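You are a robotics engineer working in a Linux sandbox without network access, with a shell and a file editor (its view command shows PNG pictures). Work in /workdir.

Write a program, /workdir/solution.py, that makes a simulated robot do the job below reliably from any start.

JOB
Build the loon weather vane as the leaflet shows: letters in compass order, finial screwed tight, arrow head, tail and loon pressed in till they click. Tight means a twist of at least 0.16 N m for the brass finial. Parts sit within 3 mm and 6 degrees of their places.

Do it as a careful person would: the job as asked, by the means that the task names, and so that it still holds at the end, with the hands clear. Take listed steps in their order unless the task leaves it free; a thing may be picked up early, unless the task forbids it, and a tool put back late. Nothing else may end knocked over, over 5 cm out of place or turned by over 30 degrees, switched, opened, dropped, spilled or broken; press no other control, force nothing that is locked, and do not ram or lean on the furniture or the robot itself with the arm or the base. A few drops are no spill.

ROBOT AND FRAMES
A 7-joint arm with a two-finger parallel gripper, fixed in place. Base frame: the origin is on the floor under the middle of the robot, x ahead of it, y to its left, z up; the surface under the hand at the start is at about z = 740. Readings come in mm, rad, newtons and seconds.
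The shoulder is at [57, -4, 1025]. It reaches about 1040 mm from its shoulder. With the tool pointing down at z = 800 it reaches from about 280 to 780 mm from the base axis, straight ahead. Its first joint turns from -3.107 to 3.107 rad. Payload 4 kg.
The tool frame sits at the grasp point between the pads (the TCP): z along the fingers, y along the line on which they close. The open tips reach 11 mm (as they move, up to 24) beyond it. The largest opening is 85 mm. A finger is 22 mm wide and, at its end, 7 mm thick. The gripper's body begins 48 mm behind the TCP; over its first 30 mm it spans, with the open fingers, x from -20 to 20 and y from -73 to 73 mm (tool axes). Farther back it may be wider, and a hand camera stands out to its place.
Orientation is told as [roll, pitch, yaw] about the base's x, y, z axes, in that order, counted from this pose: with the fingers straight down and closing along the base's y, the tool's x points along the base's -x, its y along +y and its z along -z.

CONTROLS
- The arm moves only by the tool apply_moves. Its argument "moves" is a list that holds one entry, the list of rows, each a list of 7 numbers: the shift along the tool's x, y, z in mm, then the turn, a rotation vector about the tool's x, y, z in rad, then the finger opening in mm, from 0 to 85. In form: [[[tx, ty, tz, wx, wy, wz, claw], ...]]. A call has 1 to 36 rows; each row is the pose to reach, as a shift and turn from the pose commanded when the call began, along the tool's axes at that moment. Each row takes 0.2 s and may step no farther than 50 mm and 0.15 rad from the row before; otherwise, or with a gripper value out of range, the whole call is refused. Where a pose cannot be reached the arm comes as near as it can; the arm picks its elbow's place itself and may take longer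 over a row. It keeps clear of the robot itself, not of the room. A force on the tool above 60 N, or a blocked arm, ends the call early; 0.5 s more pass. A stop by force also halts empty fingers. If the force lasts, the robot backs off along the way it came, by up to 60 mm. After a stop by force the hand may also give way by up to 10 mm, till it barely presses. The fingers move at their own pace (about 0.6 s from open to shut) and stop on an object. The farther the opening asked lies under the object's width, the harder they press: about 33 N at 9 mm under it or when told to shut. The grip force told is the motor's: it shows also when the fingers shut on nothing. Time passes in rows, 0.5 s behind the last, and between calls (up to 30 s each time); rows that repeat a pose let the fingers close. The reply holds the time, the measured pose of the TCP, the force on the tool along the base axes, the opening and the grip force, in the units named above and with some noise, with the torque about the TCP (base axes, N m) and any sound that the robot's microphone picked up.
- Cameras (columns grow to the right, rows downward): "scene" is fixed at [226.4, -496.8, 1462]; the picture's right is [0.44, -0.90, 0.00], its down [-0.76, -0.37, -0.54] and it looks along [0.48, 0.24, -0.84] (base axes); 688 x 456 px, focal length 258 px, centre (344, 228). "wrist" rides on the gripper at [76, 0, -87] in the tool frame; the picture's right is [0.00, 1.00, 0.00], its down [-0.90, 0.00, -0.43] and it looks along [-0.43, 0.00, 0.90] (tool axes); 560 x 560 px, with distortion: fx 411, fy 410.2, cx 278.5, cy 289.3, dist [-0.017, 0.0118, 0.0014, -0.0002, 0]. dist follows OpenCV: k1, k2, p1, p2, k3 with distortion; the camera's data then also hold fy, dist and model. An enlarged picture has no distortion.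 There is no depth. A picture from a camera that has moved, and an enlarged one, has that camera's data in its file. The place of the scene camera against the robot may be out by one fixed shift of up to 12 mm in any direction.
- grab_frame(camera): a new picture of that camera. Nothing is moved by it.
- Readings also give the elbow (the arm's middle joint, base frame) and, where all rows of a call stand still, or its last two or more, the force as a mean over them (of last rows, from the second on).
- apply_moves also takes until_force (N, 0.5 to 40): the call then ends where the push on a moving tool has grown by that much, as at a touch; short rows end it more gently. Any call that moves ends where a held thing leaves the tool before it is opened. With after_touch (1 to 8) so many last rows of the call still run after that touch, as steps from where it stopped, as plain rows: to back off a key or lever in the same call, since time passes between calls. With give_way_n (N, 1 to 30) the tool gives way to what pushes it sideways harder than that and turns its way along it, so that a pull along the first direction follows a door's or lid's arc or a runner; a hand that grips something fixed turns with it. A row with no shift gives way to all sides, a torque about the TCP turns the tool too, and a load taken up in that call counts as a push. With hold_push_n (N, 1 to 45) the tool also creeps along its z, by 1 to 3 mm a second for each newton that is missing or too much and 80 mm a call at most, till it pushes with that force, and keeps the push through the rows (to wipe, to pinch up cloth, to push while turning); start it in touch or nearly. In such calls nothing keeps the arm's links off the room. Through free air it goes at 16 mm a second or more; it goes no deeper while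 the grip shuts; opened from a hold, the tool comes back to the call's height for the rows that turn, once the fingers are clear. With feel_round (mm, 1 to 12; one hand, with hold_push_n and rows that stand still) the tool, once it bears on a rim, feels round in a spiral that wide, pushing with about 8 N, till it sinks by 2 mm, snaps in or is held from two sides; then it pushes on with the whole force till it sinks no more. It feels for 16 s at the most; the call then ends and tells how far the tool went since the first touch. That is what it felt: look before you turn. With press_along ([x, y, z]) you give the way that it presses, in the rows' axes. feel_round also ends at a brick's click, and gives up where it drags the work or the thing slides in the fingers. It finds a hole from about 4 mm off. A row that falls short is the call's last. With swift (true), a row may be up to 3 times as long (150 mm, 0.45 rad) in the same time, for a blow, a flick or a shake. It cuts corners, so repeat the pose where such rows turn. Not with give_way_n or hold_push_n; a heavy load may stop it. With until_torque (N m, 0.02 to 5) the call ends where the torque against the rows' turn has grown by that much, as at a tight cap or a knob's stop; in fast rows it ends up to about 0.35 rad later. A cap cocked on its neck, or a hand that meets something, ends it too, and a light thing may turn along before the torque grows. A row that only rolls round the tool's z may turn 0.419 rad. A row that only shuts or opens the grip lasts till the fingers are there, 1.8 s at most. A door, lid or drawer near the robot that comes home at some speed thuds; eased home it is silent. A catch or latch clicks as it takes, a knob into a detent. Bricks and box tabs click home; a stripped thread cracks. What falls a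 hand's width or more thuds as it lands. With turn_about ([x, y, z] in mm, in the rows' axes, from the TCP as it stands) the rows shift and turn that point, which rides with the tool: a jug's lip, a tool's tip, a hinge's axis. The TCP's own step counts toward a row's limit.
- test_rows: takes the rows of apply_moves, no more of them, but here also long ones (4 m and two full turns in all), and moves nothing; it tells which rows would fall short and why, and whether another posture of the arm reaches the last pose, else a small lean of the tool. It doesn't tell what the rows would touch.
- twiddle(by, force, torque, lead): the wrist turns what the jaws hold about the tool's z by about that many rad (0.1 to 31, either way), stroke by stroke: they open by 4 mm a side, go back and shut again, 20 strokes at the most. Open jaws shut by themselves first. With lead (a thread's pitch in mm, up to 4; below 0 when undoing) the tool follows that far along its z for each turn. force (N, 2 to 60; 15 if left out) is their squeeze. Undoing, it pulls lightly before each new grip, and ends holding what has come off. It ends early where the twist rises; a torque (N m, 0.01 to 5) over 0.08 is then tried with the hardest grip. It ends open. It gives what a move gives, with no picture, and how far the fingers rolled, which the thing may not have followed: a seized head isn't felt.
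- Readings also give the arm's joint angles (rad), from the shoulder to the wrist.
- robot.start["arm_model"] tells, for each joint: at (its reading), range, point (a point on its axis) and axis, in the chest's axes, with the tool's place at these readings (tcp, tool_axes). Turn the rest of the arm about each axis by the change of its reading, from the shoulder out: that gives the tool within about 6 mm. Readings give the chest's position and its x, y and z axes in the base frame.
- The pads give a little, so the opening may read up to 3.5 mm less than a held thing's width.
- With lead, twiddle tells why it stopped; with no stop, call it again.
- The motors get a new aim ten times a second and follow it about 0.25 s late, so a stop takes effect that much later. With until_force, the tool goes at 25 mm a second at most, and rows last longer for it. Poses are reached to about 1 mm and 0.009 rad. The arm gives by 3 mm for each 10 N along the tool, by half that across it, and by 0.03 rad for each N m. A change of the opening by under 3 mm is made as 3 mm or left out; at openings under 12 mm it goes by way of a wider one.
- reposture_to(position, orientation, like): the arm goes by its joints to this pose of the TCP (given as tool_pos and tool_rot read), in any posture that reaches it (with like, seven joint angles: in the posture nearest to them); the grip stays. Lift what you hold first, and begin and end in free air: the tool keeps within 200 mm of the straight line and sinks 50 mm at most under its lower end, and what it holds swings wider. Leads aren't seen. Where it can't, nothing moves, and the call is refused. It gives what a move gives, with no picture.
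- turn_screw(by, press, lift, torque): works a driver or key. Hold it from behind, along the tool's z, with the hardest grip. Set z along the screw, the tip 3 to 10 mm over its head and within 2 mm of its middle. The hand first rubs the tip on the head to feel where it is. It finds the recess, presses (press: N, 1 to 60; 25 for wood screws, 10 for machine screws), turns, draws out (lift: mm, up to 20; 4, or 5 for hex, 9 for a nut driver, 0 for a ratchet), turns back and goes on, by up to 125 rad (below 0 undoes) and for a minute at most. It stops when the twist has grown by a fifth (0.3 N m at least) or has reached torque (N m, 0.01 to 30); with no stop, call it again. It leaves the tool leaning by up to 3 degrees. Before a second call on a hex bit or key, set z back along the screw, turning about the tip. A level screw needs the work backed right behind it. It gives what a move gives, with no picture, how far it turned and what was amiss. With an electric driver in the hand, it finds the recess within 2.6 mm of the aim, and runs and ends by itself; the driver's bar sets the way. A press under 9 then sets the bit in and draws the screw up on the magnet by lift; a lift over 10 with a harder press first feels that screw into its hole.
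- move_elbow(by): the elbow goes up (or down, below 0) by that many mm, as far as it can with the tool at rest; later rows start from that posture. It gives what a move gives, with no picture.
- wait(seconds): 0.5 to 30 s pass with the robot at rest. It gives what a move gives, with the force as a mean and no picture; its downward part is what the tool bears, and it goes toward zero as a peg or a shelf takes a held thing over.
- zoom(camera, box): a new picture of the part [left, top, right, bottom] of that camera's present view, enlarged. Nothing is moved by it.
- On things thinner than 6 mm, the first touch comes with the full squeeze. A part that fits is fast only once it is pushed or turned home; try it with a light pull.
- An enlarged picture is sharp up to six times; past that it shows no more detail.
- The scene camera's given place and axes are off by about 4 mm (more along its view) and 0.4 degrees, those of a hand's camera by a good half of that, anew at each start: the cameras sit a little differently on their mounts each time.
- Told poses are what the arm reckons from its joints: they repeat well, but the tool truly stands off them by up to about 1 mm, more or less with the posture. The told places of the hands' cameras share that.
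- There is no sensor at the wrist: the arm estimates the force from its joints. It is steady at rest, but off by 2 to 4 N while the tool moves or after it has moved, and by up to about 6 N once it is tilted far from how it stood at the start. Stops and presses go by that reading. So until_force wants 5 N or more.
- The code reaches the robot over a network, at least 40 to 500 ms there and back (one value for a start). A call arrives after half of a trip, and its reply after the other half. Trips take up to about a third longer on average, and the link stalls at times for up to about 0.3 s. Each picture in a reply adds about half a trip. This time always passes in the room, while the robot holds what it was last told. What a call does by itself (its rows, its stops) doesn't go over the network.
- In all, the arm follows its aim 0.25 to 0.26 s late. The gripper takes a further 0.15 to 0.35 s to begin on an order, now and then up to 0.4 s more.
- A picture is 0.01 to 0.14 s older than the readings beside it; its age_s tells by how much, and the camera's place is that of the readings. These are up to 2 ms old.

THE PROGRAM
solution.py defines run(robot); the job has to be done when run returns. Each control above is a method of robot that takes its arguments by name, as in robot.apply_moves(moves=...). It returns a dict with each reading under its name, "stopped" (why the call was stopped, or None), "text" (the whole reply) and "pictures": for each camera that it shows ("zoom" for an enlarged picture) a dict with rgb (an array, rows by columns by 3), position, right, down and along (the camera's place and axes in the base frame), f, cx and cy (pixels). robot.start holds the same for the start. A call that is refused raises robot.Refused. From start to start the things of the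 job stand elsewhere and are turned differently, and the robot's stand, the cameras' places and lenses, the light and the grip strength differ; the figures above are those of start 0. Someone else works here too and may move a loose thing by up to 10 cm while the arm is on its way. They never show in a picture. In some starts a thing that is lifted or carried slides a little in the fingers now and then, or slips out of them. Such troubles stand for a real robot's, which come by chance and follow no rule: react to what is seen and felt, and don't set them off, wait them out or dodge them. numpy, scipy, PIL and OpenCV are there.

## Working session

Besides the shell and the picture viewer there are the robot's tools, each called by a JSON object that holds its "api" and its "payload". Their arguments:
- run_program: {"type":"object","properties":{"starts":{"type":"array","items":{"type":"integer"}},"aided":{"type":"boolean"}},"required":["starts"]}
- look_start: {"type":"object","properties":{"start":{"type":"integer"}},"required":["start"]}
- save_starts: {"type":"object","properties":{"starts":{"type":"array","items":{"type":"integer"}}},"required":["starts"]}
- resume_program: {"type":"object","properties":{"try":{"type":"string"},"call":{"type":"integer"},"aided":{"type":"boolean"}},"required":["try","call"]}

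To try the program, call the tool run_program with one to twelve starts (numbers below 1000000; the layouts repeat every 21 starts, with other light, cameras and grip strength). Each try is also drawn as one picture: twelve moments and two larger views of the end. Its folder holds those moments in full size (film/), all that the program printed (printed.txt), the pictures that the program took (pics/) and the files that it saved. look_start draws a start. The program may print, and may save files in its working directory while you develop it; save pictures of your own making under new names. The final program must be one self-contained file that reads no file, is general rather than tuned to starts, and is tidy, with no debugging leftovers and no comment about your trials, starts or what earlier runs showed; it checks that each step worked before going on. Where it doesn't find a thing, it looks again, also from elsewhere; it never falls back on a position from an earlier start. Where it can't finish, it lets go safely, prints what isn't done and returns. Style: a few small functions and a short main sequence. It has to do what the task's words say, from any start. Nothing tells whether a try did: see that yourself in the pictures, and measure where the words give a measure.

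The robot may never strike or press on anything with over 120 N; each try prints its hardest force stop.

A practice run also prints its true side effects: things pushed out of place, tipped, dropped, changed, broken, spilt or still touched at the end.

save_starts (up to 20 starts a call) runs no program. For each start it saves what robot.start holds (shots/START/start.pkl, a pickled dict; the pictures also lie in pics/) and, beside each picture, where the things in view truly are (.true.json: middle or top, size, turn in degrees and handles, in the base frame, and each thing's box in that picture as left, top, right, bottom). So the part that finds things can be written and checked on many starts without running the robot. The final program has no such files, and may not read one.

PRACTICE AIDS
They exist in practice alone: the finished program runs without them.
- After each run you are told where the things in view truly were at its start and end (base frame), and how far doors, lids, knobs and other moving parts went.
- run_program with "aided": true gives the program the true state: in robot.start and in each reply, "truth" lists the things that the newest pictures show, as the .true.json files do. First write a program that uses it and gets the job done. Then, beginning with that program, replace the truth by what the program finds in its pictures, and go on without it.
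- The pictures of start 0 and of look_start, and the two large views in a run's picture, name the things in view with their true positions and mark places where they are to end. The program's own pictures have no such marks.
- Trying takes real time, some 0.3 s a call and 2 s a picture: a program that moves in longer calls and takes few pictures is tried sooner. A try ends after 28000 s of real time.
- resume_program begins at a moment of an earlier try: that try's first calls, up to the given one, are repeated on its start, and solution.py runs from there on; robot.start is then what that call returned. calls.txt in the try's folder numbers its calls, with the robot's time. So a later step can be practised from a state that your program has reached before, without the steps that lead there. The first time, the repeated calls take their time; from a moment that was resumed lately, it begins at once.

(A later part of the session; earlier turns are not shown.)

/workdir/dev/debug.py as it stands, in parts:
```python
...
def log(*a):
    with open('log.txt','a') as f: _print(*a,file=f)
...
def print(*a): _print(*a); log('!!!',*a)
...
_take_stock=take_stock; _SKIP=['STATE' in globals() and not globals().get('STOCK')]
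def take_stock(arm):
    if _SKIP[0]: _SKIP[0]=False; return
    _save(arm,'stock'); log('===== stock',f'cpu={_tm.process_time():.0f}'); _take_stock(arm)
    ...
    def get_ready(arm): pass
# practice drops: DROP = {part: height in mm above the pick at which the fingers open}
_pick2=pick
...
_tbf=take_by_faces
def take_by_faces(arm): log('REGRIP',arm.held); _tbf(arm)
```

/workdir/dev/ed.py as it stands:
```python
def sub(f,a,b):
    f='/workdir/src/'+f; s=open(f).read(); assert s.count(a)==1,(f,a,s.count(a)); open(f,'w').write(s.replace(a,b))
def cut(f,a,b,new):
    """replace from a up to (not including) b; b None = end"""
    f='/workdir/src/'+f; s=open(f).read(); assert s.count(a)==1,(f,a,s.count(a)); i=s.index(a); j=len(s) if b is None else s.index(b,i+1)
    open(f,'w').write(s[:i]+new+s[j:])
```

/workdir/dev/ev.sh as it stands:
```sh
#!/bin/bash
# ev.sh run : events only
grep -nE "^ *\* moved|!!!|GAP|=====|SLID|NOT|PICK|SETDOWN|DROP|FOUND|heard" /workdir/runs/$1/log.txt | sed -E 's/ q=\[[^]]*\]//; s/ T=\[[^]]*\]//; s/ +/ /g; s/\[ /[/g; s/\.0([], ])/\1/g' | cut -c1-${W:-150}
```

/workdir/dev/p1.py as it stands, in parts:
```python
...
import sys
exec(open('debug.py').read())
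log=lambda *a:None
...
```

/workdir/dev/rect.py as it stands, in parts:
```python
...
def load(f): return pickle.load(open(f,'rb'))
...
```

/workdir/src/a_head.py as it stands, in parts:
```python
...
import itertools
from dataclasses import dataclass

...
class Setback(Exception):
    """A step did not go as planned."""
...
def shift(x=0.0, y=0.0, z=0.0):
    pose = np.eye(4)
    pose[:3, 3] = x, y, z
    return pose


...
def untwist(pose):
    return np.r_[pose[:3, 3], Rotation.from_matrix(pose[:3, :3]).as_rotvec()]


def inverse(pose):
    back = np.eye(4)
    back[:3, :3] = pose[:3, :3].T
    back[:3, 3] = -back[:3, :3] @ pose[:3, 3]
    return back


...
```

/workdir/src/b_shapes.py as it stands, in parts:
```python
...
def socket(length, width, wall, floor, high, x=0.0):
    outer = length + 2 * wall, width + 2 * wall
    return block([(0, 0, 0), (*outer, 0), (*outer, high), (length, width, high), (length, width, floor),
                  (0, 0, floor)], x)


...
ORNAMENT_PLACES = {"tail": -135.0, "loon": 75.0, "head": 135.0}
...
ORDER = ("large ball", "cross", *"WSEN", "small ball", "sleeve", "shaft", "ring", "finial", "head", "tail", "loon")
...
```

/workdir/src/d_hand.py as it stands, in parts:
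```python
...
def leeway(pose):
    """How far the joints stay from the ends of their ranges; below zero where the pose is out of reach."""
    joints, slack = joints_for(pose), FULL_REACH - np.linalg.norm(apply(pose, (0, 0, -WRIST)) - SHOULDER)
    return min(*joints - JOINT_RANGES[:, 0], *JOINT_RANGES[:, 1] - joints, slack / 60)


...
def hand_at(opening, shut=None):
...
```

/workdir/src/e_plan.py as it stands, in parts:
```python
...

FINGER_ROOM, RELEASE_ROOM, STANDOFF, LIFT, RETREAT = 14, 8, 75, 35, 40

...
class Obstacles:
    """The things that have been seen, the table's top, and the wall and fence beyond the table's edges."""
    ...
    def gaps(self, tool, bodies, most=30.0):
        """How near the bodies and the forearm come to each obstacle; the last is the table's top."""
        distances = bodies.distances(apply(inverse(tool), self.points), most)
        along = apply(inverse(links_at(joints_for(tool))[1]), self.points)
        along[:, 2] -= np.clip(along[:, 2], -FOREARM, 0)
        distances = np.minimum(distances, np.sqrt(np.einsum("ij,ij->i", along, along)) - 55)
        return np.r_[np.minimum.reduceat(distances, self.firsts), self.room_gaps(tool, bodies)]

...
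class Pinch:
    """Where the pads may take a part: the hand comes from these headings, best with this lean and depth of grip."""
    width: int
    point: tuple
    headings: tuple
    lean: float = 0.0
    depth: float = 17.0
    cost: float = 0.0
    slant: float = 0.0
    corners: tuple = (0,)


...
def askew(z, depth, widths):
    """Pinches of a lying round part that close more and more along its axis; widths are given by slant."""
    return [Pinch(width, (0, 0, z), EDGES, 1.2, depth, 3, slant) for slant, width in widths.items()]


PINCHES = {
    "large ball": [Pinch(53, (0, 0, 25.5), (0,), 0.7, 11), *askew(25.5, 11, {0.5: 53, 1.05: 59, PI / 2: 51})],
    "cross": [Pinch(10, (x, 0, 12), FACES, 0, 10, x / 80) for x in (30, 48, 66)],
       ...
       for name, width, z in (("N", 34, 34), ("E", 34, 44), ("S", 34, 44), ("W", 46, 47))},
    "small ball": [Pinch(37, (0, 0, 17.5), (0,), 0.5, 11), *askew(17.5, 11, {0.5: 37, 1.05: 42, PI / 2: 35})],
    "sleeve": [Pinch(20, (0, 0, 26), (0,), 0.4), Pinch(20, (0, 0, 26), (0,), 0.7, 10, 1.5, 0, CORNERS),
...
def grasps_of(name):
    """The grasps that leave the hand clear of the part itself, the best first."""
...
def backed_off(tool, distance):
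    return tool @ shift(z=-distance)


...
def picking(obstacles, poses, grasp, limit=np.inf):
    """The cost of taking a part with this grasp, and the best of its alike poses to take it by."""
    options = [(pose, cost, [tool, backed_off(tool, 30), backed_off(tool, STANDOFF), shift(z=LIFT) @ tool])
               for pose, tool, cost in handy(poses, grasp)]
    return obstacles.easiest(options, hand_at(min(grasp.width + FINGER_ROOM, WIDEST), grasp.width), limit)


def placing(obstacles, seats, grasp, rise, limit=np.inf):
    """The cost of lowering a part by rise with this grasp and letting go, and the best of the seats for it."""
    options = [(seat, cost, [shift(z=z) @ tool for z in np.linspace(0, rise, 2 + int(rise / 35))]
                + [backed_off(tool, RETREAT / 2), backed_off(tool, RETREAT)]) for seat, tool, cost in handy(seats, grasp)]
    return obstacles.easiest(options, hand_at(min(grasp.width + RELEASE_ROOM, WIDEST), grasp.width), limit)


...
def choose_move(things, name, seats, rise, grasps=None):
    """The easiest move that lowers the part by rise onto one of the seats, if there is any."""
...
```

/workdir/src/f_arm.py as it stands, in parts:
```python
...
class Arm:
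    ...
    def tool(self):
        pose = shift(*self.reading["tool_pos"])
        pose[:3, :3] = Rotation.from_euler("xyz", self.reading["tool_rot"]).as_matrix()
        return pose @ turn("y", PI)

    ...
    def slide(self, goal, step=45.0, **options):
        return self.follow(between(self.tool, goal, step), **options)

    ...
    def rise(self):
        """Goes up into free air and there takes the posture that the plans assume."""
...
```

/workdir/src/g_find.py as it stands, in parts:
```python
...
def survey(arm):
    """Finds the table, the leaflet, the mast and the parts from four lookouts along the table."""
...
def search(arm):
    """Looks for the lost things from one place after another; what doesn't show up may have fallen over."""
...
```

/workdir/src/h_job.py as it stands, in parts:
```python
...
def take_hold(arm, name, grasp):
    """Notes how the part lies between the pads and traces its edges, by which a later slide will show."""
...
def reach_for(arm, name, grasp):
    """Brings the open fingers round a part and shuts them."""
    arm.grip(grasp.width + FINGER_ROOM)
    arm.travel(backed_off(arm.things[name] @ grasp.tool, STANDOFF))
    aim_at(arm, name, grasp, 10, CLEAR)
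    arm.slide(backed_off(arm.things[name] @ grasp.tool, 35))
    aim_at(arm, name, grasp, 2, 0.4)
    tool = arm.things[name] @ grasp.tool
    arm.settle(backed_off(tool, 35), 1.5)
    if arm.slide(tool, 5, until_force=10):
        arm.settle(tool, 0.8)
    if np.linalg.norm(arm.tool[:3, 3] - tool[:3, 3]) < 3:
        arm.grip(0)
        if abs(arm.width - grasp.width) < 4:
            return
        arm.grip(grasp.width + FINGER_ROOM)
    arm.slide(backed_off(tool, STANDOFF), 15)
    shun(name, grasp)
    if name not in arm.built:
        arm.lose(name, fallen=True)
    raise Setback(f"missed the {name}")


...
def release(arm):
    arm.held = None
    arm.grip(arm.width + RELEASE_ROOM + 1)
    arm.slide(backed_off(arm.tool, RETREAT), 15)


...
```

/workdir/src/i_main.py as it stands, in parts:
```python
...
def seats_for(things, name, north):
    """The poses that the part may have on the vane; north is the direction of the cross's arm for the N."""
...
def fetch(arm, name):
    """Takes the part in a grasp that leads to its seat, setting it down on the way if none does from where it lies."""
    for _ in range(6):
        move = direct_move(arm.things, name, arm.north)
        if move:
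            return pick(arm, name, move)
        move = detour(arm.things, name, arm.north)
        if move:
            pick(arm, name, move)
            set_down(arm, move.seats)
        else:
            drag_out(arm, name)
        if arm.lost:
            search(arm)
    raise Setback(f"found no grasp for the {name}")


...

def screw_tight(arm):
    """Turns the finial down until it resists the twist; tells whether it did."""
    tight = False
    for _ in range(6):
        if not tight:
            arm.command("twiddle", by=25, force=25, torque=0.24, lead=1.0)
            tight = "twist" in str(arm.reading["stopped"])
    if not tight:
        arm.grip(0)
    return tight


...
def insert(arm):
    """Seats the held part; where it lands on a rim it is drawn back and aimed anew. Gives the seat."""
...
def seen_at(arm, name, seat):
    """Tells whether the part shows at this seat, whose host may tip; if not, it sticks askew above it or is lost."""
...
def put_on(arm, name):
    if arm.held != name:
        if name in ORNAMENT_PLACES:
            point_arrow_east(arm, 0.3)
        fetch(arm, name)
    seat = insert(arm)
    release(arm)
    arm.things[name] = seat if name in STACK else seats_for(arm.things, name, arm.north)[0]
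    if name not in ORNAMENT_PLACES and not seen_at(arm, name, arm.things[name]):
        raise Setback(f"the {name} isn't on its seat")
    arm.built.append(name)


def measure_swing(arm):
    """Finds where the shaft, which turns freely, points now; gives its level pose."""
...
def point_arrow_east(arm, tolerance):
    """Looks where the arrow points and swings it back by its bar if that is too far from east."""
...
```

```bash
cd /workdir/dev; export OMP_NUM_THREADS=1 OPENBLAS_NUM_THREADS=1; cat > t2.py <<'EOF'
exec(open('/workdir/dev/lib.py').read())
S=pickle.load(open('/workdir/runs/033_start27/state_1068_stock.pkl','rb')); th=S['things']; n='head'
print(untwist(inverse(seats_for(th,n,S['north'])[0])@th[n]), th[n][:3,3]); ob=Obstacles(th,n); names=['-']+[k for k in th if k not in (n,'table')]+['w','f','t']
for g in [g for g in grasps_of(n) if g.width<15][:14]:
    t=th[n]@g.tool; G=ob.gaps(t,hand_at(22,8)); k=G.argmin()
    print(round(g.cost,2),g.tool[:3,3],picking(ob,[th[n]],g)[0],placing(ob,[th[n]],g,0)[0],names[k],G[k],round(leeway(t),2))
EOF
python t2.py; cd ../runs; for f in 02[2-9]*/log.txt 03*/log.txt; do awk -v f=${f%/*} '/^PICK large/{l=$NF; for(i=1;i<=NF;i++) if($i~/^lean/) l=$i; on=1; s=""; g=""} on&&/g=5[0-9]\.[0-9]\/[1-9]/{match($0,/g=[0-9.\/]*/); g=substr($0,RSTART,RLENGTH)} on&&/in hand large/{match($0,/\[[^]]*\]/); s=s substr($0,RSTART,RLENGTH)} on&&/GAP|!!!/{gsub(/ +/," ",s); print f,l,g,substr(s,1,90),$2; on=0}' $f | head -1; done | tail -42
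```

```text
[ 0.576  0.203 -4.091  0.     0.     0.   ] [ 568.032 -432.459  943.387]
0.0 [26.     0.     7.965] inf 0.6838496791504368 shaft 5.775623321533203 0.42
0.0 [26.    -0.     7.965] inf 0.6838496791504375 shaft 5.775623321533203 0.42
0.07 [24.699  0.     7.88 ] inf 0.7367127104444527 shaft 4.837092399597168 0.42
0.07 [27.301 -0.     7.88 ] inf 0.7801860404983909 shaft 5.121854782104492 0.41
0.13 [23.421  0.     7.626] inf 0.8481056173361798 shaft 3.6275854110717773 0.41
0.13 [28.579 -0.     7.626] inf 0.9415663356201602 shaft 4.192238807678223 0.38
0.18 [26.     0.    10.065] inf 0.7160628757275747 shaft 5.775623321533203 0.41
0.18 [26.    -0.    10.065] inf 0.7160628757275755 shaft 5.775623321533203 0.41
0.2 [27.301  0.     7.88 ] inf 0.780186040498395 shaft 5.121854782104492 0.41
0.2 [22.186  0.     7.207] inf 1.0265646154099097 shaft 2.1677961349487305 0.39
0.2 [24.699 -0.     7.88 ] inf 0.7367127104444493 shaft 4.837092399597168 0.42
0.2 [29.814 -0.     7.207] inf 1.1960171008954565 shaft 3.002678871154785 0.35
0.25 [24.425  0.     9.962] inf 0.7676015705467016 shaft 4.837092399597168 0.41
0.25 [27.575 -0.     9.962] inf 0.8159296921333332 shaft 5.121854782104492 0.4
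023_start1 lean=53 g=51.6/33.3 [ 0.08 0.11 10.11][-0.26 -0.42 10.4 ][ 0.04 0.54 10.61][ 0.06 0.19 10.48][ 0.42 -0.37 9.97 0.5
023_start10 lean=53 g=52.0/37.3 [-0.34 -0.33 9.89][-0.05 -0.89 10.3 ][0.13 0.09 9.72][-0.4 -0.73 9.68][-0.4 -0.21 10.02][  -0.5
023_start18 lean=53 g=53.2/27.6 [-0.03 -0.1 9.7 ][ 0.57 -0.07 9.02][ 0.31 -0.54 8.68][ 0.33 -0.28 8.53][ 0.44 -0.13 8.67][ -0.1
023_start19 lean=53 g=51.6/30.8 [-0.88 0.03 9. ][ 1.9 -0.35 8.81][1.57 0.23 7.92][ 1.81 -0.01 9.06][1.95 0.14 8.24][1.34 0 -1.1
023_start3 lean=53 g=52.5/29.0 [ 0.14 -0.01 10.06][ 0.23 -0.39 9.39][ 1.01 -0.02 10.26][ 0.84 -0.05 10.03][ 0.8 -0.48 10. -0.2
024_start10 lean=53 g=52.4/37.7 [-0.37 -0.58 9.45][ 0.51 -0.04 9.56][ 0.76 -0.02 9.88][ 0.17 -0.77 9.11][ 0.46 -0.12 9.99] -0.4
024_start19 lean=60 g=50.7/29.5 [-0.79 0.44 9.02][ 1.34 -1.25 7.91][1.35 0.06 8.19][ 1.16 -0.39 8.06][ 0.68 -0.25 8.64][ 1 -1.8
024_start3 lean=53 g=52.5/28.9 [-0.24 -0.6 9.39][-0.11 0.03 9.07][0.28 0.09 8.41][-0.25 0.07 8.9 ][-0.13 0.15 8.89][-0.03 -0.5
024_start4 lean=53 g=53.0/42.8 [ 0.44 -0.33 9.75][ 0.29 0. 10.52][0.34 0.24 9.92][-0.23 -0.34 10. ][ 0.08 0.5 10.24][ 0.7 0.3
024_start5 lean=53 g=51.2/44.1 [-0.02 -0.37 9.48][-0.24 0.5 10.41][0.39 0.48 9.93][ 0.22 0.38 10.03][ 0.23 0.48 10.05][-0 0.3
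024_start6 lean=60 g=50.7/40.5 [ 0.13 -0.34 9.63][-2.23 0.05 9.59][-2.12 0. 8.96][-1.81 0.7 8.7 ][-2.58 0.39 8.99][-2. 0. 1.1
024_start7 lean=53   Setback:
025_start0 lean=53 g=53.2/32.6 [-0.11 0.16 9.76][ 0.25 -0.2 10.38][ 0.31 0.6 10.09][ 0.26 0.17 10.42][ 0.43 -0.31 9.26][  0.4
025_start1 lean=60 g=51.2/34.1 [-0.57 -0.51 9.37][-0.31 -0.15 9.06][ 0.41 -0.44 9.3 ][ 0.06 -0.57 9.52][0.31 0.03 9.35][  -0.5
025_start2 lean=-45 g=53.2/27.0 [ 0.34 -0.46 8.99][0.42 0.64 8.37][0.13 0.29 9.34][ 0.08 -0.17 8.86][ 0.46 -0.02 8.23][0.7 -1.2
025_start6 lean=60 g=50.7/41.2 [-0.74 -0.18 8.91][-0.28 0.8 8.73][-0.71 0.54 9.95][-0.38 0.79 8.69][-0.64 0.8 9.29][-0.37 -0.3
025_start7 lean=53   Setback:
025_start8 lean=53 g=52.4/32.8 [-0.22 -0.1 9.3 ][ 0.54 -0.17 10.12][ 0.32 -0.07 9.5 ][-0.15 -0.15 10.2 ][-0.27 0.2 10.04] 0.0
027_start11 lean=53 g=51.2/33.7 [0.09 0.03 8.92][ 0.44 -0.55 9.69][-0.32 0.25 9.2 ][-0.13 0.34 9.28][ 0.85 -0.11 9.08][ 0. -0.8
027_start12 lean=53 g=53.3/25.9 [-0.05 -0.05 9.32][-0.06 0.62 9.99][-0.01 0.4 10.45][-0.01 0.11 10.23][-0.14 0.03 9.88][0. -0.0
027_start13 lean=53 g=52.4/26.4 [ 0.52 0.15 10.21][ 0.16 -1.15 9.48][-0.52 -0.1 9.57][ 0. -1.21 9.09][-0.28 -0.92 8.88][-0 1.0
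027_start14 lean=53 g=52.4/29.5 [-0.53 0.62 8.53][ 1.7 -0.91 9.8 ][ 1.38 -0.5 10.04][ 0.28 -0.72 9.75][ 0.57 -0.23 9.5 ][  -1.0
027_start15 lean=53   Setback:
027_start9 lean=53 g=53.3/41.8 [0.16 0. 9.2 ][-0.18 -0.22 9.29][-0.1 -0.38 9.72][0.32 0.37 9.61][0.28 0.27 9.39][0.27 0.5 0.2
030_start15 lean=68 g=52.0/32.6 [ 0.01 -0.1 8.97][-0.03 -0.26 8.91][-0.36 -0.13 9.14][-0.21 -0.26 8.98][ 0.18 -0.3 9.93][0 -0.7
030_start16 lean=53 g=52.8/31.9 [-0.14 -0.1 9.66][ 0.03 -0.61 10.1 ][ 0.37 0.18 10.05][-0.14 0.48 9.88][-0.34 -0.58 9.62][ -0.6
030_start17 lean=53 g=53.2/31.4 [0.62 0.47 9.4 ][0.4 0.65 9.46][0.21 0.04 9.53][0.84 0.48 9.38][0.54 0.48 9.99][0.52 0.37  -0.0
030_start18 lean=53 g=53.2/27.8 [-0.01 -0.21 9.87][-0.25 -0.32 9.73][0.24 0.18 8.88][ 0.34 -0.18 8.99][-0.43 -0.16 9.29][- 0.8
030_start19 lean=60 g=50.7/28.8 [-0.1 0.79 8.6 ][ 1.76 -0.81 8.2 ][1.14 0.46 7.21][ 1.1 -0.27 6.61][1.54 0.59 6.73][0.82 0 -1.8
030_start4 lean=53 g=53.0/42.7 [ 0.57 -0.33 10.1 ][0.39 0.07 9.99][ 0.46 -0.53 9.75][ 0.26 0.32 10.02][ 0.72 -0.65 9.77][ 0.0
031_start0 lean=53 g=53.2/32.7 [0.71 0.1 9.52][ 0.37 -0.28 9.18][ 1. -0.43 9.35][0.57 0.1 8.96][ 0.43 0.39 10.06][0.4 0.3 -0.9
031_start11 lean=53 g=50.8/33.4 [-0.44 -0.31 10.43] Setback:
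031_start13 lean=53 g=52.4/26.6 [0.73 0.25 9.97] Setback:
031_start2 lean=-45 g=52.8/26.7 [ 0.65 -0.33 10.07] Setback:
031_start7 lean=53 g=52.5/42.4 [0.81 0.06 9.75] Setback:
031_start8 lean=53 g=53.2/32.5 [-0.5 0.05 9.84] Setback:
033_start22 lean=60 g=51.6/31.8 [-0.45 0.47 10.06][ -59.76 -203.46 331.98][ -60.22 -219.81 344.98] Setback:
033_start26 lean=53 g=51.2/40.7 [-0.3 0.11 9.78][ 0.16 -0.26 9.2 ][0.61 0.15 9.46][ 0.69 -0.12 9.22][0.47 0.29 9.97][0.21  -0.3
033_start27 lean=60 g=50.8/27.6 [-0.44 -0.08 9.78][-4.18 -0.11 8.63][-4.38 -0.12 8.37][-3.98 -0.3 8.7 ][-4.34 0.68 8.26][- 30.7
033_start29 lean=53 g=52.5/27.2 [0.38 0.51 8.91][0.76 0.12 8.46][0.97 0.41 8.69][0.27 0.57 9.64][0.91 0.39 9. ][1.03 0.33  -0.2
033_start36 lean=53 g=52.5/26.4 [-0.6 0.64 8.55][-1.13 -0.39 9.35][-0.53 -0.18 8.82][-1.28 0.22 9. ][-0.77 -0.48 9.33][-1. -0.4
033_start38 lean=53 g=51.2/34.6 [ 0.44 -0.82 9.94][ 0.09 0.06 10.65][ 0.34 -0.13 10.84][ 0.08 0.02 10.15][ 0.05 0.56 10.77 0.4
```

```bash
cd /workdir/dev; cat > dr.py <<'EOF'
# drift in hand per first pick: dr.py 'glob' parts...
import re,glob,sys,numpy as np
for part in sys.argv[2:]:
    R=[]
    for f in sorted(glob.glob(f'/workdir/runs/{sys.argv[1]}/log.txt')):
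        t=open(f).read(); m=re.search(rf'^PICK {part} cost.*? w=(\d+) lean=(-?\d+)(.*?)(GAP|!!! Setback: ([^\n]*)|\Z)',t,re.S|re.M)
        if not m: continue
        P=[np.array(x.split(),float) for x in re.findall(rf'in hand {part} \[([^\]]*)\]',m[3])]; g=re.findall(r'g=([\d.]+)/([1-9][\d.]+)',m[3])
        if P and g and 'practice' not in (m[5] or ''):
            d=np.linalg.norm((np.median(P[-3:],0)-P[0])[::2]); R.append((round(min(d,99),1),f.split('/')[3].replace('_start',':'),int(m[2]),g[0][0],g[0][1]))
    R.sort(reverse=True); print(part,len(R),'median',R[len(R)//2][0],' '.join(f'{r[0]}({r[1]} l{r[2]} {r[3]}/{r[4]})' for r in R[:7]))
EOF
python dr.py '0[23][0-9]_*' 'large ball' 'small ball' sleeve ring finial cross shaft W S E N head tail loon
```

```text
large ball 39 median 0.6 99(033:22 l60 51.6/31.3) 4.2(022:9 l52 50.8/41.9) 3.9(033:27 l60 50.8/27.7) 2.6(024:6 l60 50.7/40.4) 2.2(023:19 l53 51.9/31.5) 2.1(030:19 l60 51.9/31.5) 2.0(024:19 l60 51.9/32.2)
small ball 35 median 0.6 2.5(022:1 l30 36.0/36.0) 2.4(030:19 l30 36.0/31.8) 2.3(024:19 l30 36.0/31.8) 1.6(033:36 l30 36.0/26.4) 1.6(027:13 l30 36.7/27.0) 1.0(033:22 l30 35.6/32.2) 1.0(025:1 l30 36.4/35.3)
sleeve 34 median 0.7 99(024:5 l22 20.1/44.8) 2.5(033:29 l22 19.2/28.2) 2.1(024:10 l22 18.4/37.5) 1.6(030:15 l22 18.5/33.1) 1.3(024:6 l22 18.3/40.8) 1.0(024:7 l22 19.2/42.5) 1.0(024:19 l22 20.1/31.6)
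ring 34 median 0.6 3.6(024:6 l7 21.9/41.2) 3.3(025:1 l0 20.4/35.3) 2.6(027:9 l0 20.3/41.7) 1.3(027:14 l7 22.1/29.0) 1.2(033:38 l0 20.8/34.9) 1.2(030:19 l0 21.9/31.8) 1.0(030:17 l0 22.1/31.5)
finial 31 median 0.3 2.6(024:6 l0 45.9/40.6) 1.0(027:12 l0 45.9/25.5) 0.8(025:1 l45 27.6/35.6) 0.6(024:19 l60 27.6/32.2) 0.6(024:10 l45 27.6/38.2) 0.6(022:9 l60 27.5/41.3) 0.6(022:1 l60 27.6/35.4)
cross 33 median 0.7 99(023:10 l38 10.0/37.8) 73.0(027:9 l38 10.1/42.2) 2.4(025:6 l30 9.9/40.5) 1.7(027:15 l38 10.0/32.4) 1.5(027:13 l-7 10.1/26.5) 1.4(023:19 l-7 9.9/31.8) 1.3(024:19 l-7 9.9/32.4)
shaft 35 median 0.7 62.0(024:10 l7 8.0/38.0) 4.0(023:10 l7 8.0/38.3) 3.5(030:17 l7 8.1/31.4) 3.3(024:5 l7 8.0/44.9) 2.4(022:9 l0 7.9/41.7) 2.0(033:29 l7 23.0/27.5) 1.8(030:19 l38 23.1/32.0)
W 41 median 0.6 99(027:15 l0 8.1/33.0) 40.5(029:0 l7 7.6/33.0) 4.1(027:9 l0 7.9/42.0) 3.6(023:1 l0 8.1/35.5) 3.1(022:10 l7 8.0/38.0) 1.1(023:10 l7 8.0/38.2) 1.0(031:13 l7 7.6/27.1)
S 40 median 0.5 93.2(033:26 l7 7.6/40.9) 3.9(022:9 l0 7.2/42.0) 2.7(027:12 l0 8.1/25.4) 2.1(023:19 l0 7.2/31.6) 1.3(025:7 l0 8.0/42.8) 1.1(027:13 l0 8.1/27.2) 1.0(030:15 l7 7.5/32.9)
E 39 median 0.6 4.3(030:15 l15 8.1/33.5) 2.9(023:19 l38 34.5/31.4) 1.9(027:12 l7 8.1/25.9) 1.5(033:38 l0 7.2/34.8) 1.2(023:0 l7 7.6/32.7) 1.1(027:13 l7 7.6/27.0) 1.0(030:19 l0 7.5/31.5)
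N 37 median 0.6 4.9(022:1 l0 7.5/36.2) 4.1(022:10 l0 8.0/38.0) 2.5(025:1 l0 7.5/35.5) 1.9(030:15 l7 7.5/32.7) 1.1(027:14 l0 7.9/29.2) 1.1(027:13 l0 7.6/27.2) 1.0(030:19 l0 7.5/32.0)
head 36 median 0.5 1.8(022:1 l0 10.0/35.8) 1.3(024:19 l0 8.1/32.0) 1.2(027:13 l22 8.1/26.6) 1.1(021:2 l0 9.9/26.8) 0.9(020:2 l0 9.9/27.0) 0.8(030:19 l0 8.1/31.6) 0.8(027:14 l0 7.9/28.8)
tail 31 median 0.6 2.7(025:1 l22 8.1/36.0) 2.7(024:5 l22 8.0/45.1) 1.4(024:19 l30 8.1/32.0) 1.3(027:13 l0 8.1/27.0) 1.2(025:2 l7 8.0/27.1) 1.2(024:7 l30 8.0/42.5) 1.2(020:2 l7 9.9/26.8)
loon 25 median 0.5 2.5(025:6 l38 12.0/40.8) 1.3(024:19 l0 12.0/31.7) 1.0(027:14 l0 12.0/29.0) 0.9(030:19 l0 12.0/31.4) 0.9(025:8 l0 12.0/33.2) 0.9(025:7 l0 11.9/43.1) 0.7(024:5 l0 12.1/44.0)
```

```bash
cd /workdir/dev; export OMP_NUM_THREADS=1 OPENBLAS_NUM_THREADS=1; python - <<'EOF'
from ed import *
sub('a_head.py','from dataclasses import dataclass','from dataclasses import dataclass, replace')
sub('e_plan.py','''    width: int
    cost: float

''','''    width: int
    cost: float
    standoff: float = 75.0

''')
sub('e_plan.py','FINGER_ROOM, RELEASE_ROOM, STANDOFF, LIFT, RETREAT = 14, 8, 75, 35, 40','FINGER_ROOM, RELEASE_ROOM, LIFT, RETREAT = 14, 8, 35, 40')
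sub('e_plan.py','backed_off(tool, STANDOFF), shift','backed_off(tool, grasp.standoff), shift')
sub('h_job.py','@ grasp.tool, STANDOFF))','@ grasp.tool, grasp.standoff))')
sub('h_job.py','backed_off(tool, STANDOFF), 15)','backed_off(tool, grasp.standoff), 15)')
sub('e_plan.py','Pinch(53, (0, 0, 25.5), (0,), 0.7, 11), *askew(25.5, 11,','Pinch(53, (0, 0, 25.5), (0,), 0.8, 17), *askew(25.5, 17,')
sub('e_plan.py','Pinch(37, (0, 0, 17.5), (0,), 0.5, 11), *askew(17.5, 11,','Pinch(37, (0, 0, 17.5), (0,), 0.5, 12.5), *askew(17.5, 12.5,')
cut('i_main.py','def take_by_faces(arm):','def screw_tight','''def in_socket(arm, name):
    """Tells whether this is an ornament that has been left in its socket."""
    if name not in ORNAMENT_PLACES or arm.held == name:
        return False
    return np.linalg.norm((arm.things[name] - seats_for(arm.things, name, arm.north)[0])[:3, 3]) < 20


def take_by_faces(arm, name):
    """Grips an ornament that stands in its socket in a way that bears the push."""
    seat = seats_for(arm.things, name, arm.north)[0]
    arm.things[name] = shift(*(arm.things[name] - seat)[:3, 3]) @ seat
    grasps = [replace(grasp, standoff=40) for grasp in grasps_of(name) if grasp.width < 15]
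    move = choose_move(arm.things, name, [arm.things[name]], 0, grasps)
    if move is None:
        raise Setback(f"found no grasp for pressing the {name} home")
    reach_for(arm, name, move.grasp)
    take_hold(arm, name, move.grasp)


def resists_pull(arm):
    return not arm.slide(shift(z=20) @ arm.tool, 1.5, until_force=8)


def press_home(arm):
    """Presses harder and harder until the tab snaps in; tells whether it did or, failing a sound, resists a pull."""
    name = arm.held
    if arm.width > 15 and "snap" not in arm.sounds:
        release(arm)
        take_by_faces(arm, name)
    for force in (12, 18, 25, 32):
        if "snap" in arm.sounds:
            break
        arm.slide(shift(z=-force / 2 - 8) @ arm.tool, 1.5, until_force=force)
        arm.slide(shift(z=1) @ arm.tool)
    return "snap" in arm.sounds or resists_pull(arm)


''')
sub('i_main.py','''    if arm.held != name:
        if name in ORNAMENT_PLACES:
            point_arrow_east(arm, 0.3)
        fetch(arm, name)
    seat = insert(arm)
''','''    left_there = in_socket(arm, name)
    if left_there:
        take_by_faces(arm, name)
    elif arm.held != name:
        if name in ORNAMENT_PLACES:
            point_arrow_east(arm, 0.3)
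        fetch(arm, name)
    seat = arm.things[name] if left_there and resists_pull(arm) else insert(arm)
''')
cut('i_main.py','def take_stock(arm):','    if arm.lost:\n        search','''def check_seat(arm, name):
    """Looks whether a part that was lost near its seat has come to rest there."""
    if name in ORNAMENT_PLACES:
        measure_swing(arm)
    seat = seats_for(arm.things, name, arm.north)[0]
    if np.linalg.norm((arm.lost[name] - seat[:3, 3])[:2]) < 80:
        del arm.lost[name]
        if seen_at(arm, name, seat) and name not in ("finial", *ORNAMENT_PLACES):
            arm.built.append(name)


def take_stock(arm):
    """Finds what is lost and how the vane stands."""
    arm.rise()
    if "mast" not in arm.things:
        survey(arm)
    name = next((name for name in ORDER if name not in arm.built), None)
    if name in arm.fallen & arm.lost.keys() and "mast" not in arm.lost:
        check_seat(arm, name)
''')
s=open('debug.py').read().replace("def take_by_faces(arm): log('REGRIP',arm.held); _tbf(arm)","def take_by_faces(arm,name): log('REGRIP',name); _tbf(arm,name)"); open('debug.py','w').write(s)
EOF
cd ..; grep -c STANDOFF src/*.py | grep -v ':0'; F='find_lost\|===== stock\|FOUND {}\|moved \(large\|cross\|small\|ring\|finial\|shaft\)'; W=140 dev/ev.sh 033_start27 | sed -n '/===== W/,/===== N/p' | grep -v "$F" | head -60
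```

```text
266:===== W cpu=205
267:PICK W cost=0.96 at=[0.91 -0. 34.91] w=8 lean=7
280:DROP W 9 11 [719.9 -221.1 951.9]
281:#227 t=495 apply_m n=2 p=[719.9 -221.1 951.9] F=[-0.8 -0.6 -0.7] g=22.4/0.1 {'heard': 'thud'}
283: * moved W [775, -190, 748] -62 92 -> [777, -188, 744] -58 91
285:!!! Setback: the W slipped out of the fingers (practice)
379: FOUND {'W': [776.7, -188, 744.5]} left []
380:===== W cpu=245
381:PICK W cost=3.81 at=[0. 19.87 49.96] w=46 lean=75
393:SETDOWN W [397.62 -350.13 744.5 ] False
394:#276 t=599 apply_m n=26 p=[767.5 -158.5 1003.7] F=[-1.4 0.1 -0.3] g=0.0/21.9 stopped in row 7: the held thing left the tool; the command
396:!!! Setback: the W slipped out of the fingers
430: FOUND {'W': [738.6, -175.7, 744.5]} left []
431:===== W cpu=262
432:PICK W cost=3.67 at=[0. 19.32 52.53] w=46 lean=82
444:SETDOWN W [403.11 -355.56 744.5 ] False
453: GAP -0.6
456:PICK W cost=4.38 at=[0. 18.69 54.37] w=46 lean=45
471:SETDOWN W [671.47 -53.31 769. ] True
474:!!! Setback: the W slipped out of the fingers
519: FOUND {'W': [454.8, -279.2, 744.5]} left []
520:===== W cpu=289
521:PICK W cost=4.06 at=[-0. -19.96 49.29] w=46 lean=60
554: GAP -5.9
556: * moved W [722, -256, 862] -131 1 -> [723, -256, 862] -130 3
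560:===== S cpu=294
561:PICK S cost=0.55 at=[-1.24 0. 37.43] w=8 lean=7
595: * moved W [723, -256, 862] -130 3 -> [722, -255, 863] -130 5
596: GAP -5.8
598: * moved S [584, -264, 862] -42 0 -> [583, -263, 862] -42 5
602:===== E cpu=297
603:PICK E cost=0.37 at=[0. 0. 34.97] w=8 lean=0
614:DROP E 0 21 [711.8 4.1 834.1]
618:!!! Setback: the E slipped out of the fingers (practice)
703: FOUND {'E': [730.7, 30.7, 764.9]} left []
704:===== E cpu=336
705:PICK E cost=1.99 at=[4.93 -0. 23.07] w=8 lean=45
716: * moved E [731, 31, 765] 55 107 -> [731, 30, 765] 58 107
720:SETDOWN E [402.82 -382.42 769.76] False
729: GAP -0.2
731: * moved E [412, -370, 765] 59 106 -> [413, -371, 757] -126 90
733:PICK E cost=0.91 at=[6.03 -0. 31.48] w=8 lean=60
743: * moved E [413, -371, 757] -126 90 -> [413, -371, 757] 140 90
746: SLID d=[10.17 0. -4.13] w=[0. 14.35 -0. ] belief=[0.85 0. 10.62]
765: * moved S [583, -263, 862] -42 5 -> [581, -266, 865] -41 4
766: * moved W [722, -255, 863] -130 5 -> [719, -258, 875] -130 4
772: SLID d=[5.36 0.15 -5.23] w=[0.02 10.3 0.02] belief=[5.95 0.15 5.26]
773: GAP 16.5
777: * moved S [581, -266, 865] -41 4 -> [584, -264, 865] -42 1
778: * moved W [719, -258, 875] -130 4 -> [723, -257, 866] -131 1
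781:!!! Setback: can't bring the E to its place as it is held
785:===== E cpu=345
786:!!! Setback: can't bring the E to its place as it is held
787:SETDOWN E [711.9 3.13 769. ] True
799: GAP 4.4
803: * moved N [631, -111, 780] -125 0 -> [630, -113, 780] -125 0
804: * moved letter holder [651, -82, 752] -125 0 -> [650, -85, 752] -125 0
809: SLID d=[-4.06 0.11 5.85] w=[0.02 2.69 0.01] belief=[1.56 0.27 10.83]
810: GAP -2.4
816:===== E cpu=346
```

```bash
cd /workdir; ls; wc -l src/*.py; cat dev/build.sh; ls runs | tail -20
```

```text
__pycache__
dev
pics
runs
shots
solution.py
src
start0
v
   88 src/a_head.py
  168 src/b_shapes.py
  192 src/c_vision.py
  102 src/d_hand.py
  337 src/e_plan.py
  169 src/f_arm.py
  388 src/g_find.py
  202 src/h_job.py
  351 src/i_main.py
 1997 total
#!/bin/bash
# build.sh [extra dev files...]
cd /workdir
{ cat src/[a-z]_*.py; for f in "$@"; do echo; cat dev/$f.py; done; } > solution.py
python -m py_compile solution.py && wc -l solution.py
029_start0
030_start15
030_start16
030_start17
030_start18
030_start19
030_start4
031_start0
031_start11
031_start13
031_start2
031_start7
031_start8
032_start7
033_start22
033_start26
033_start27
033_start29
033_start36
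033_start38
```

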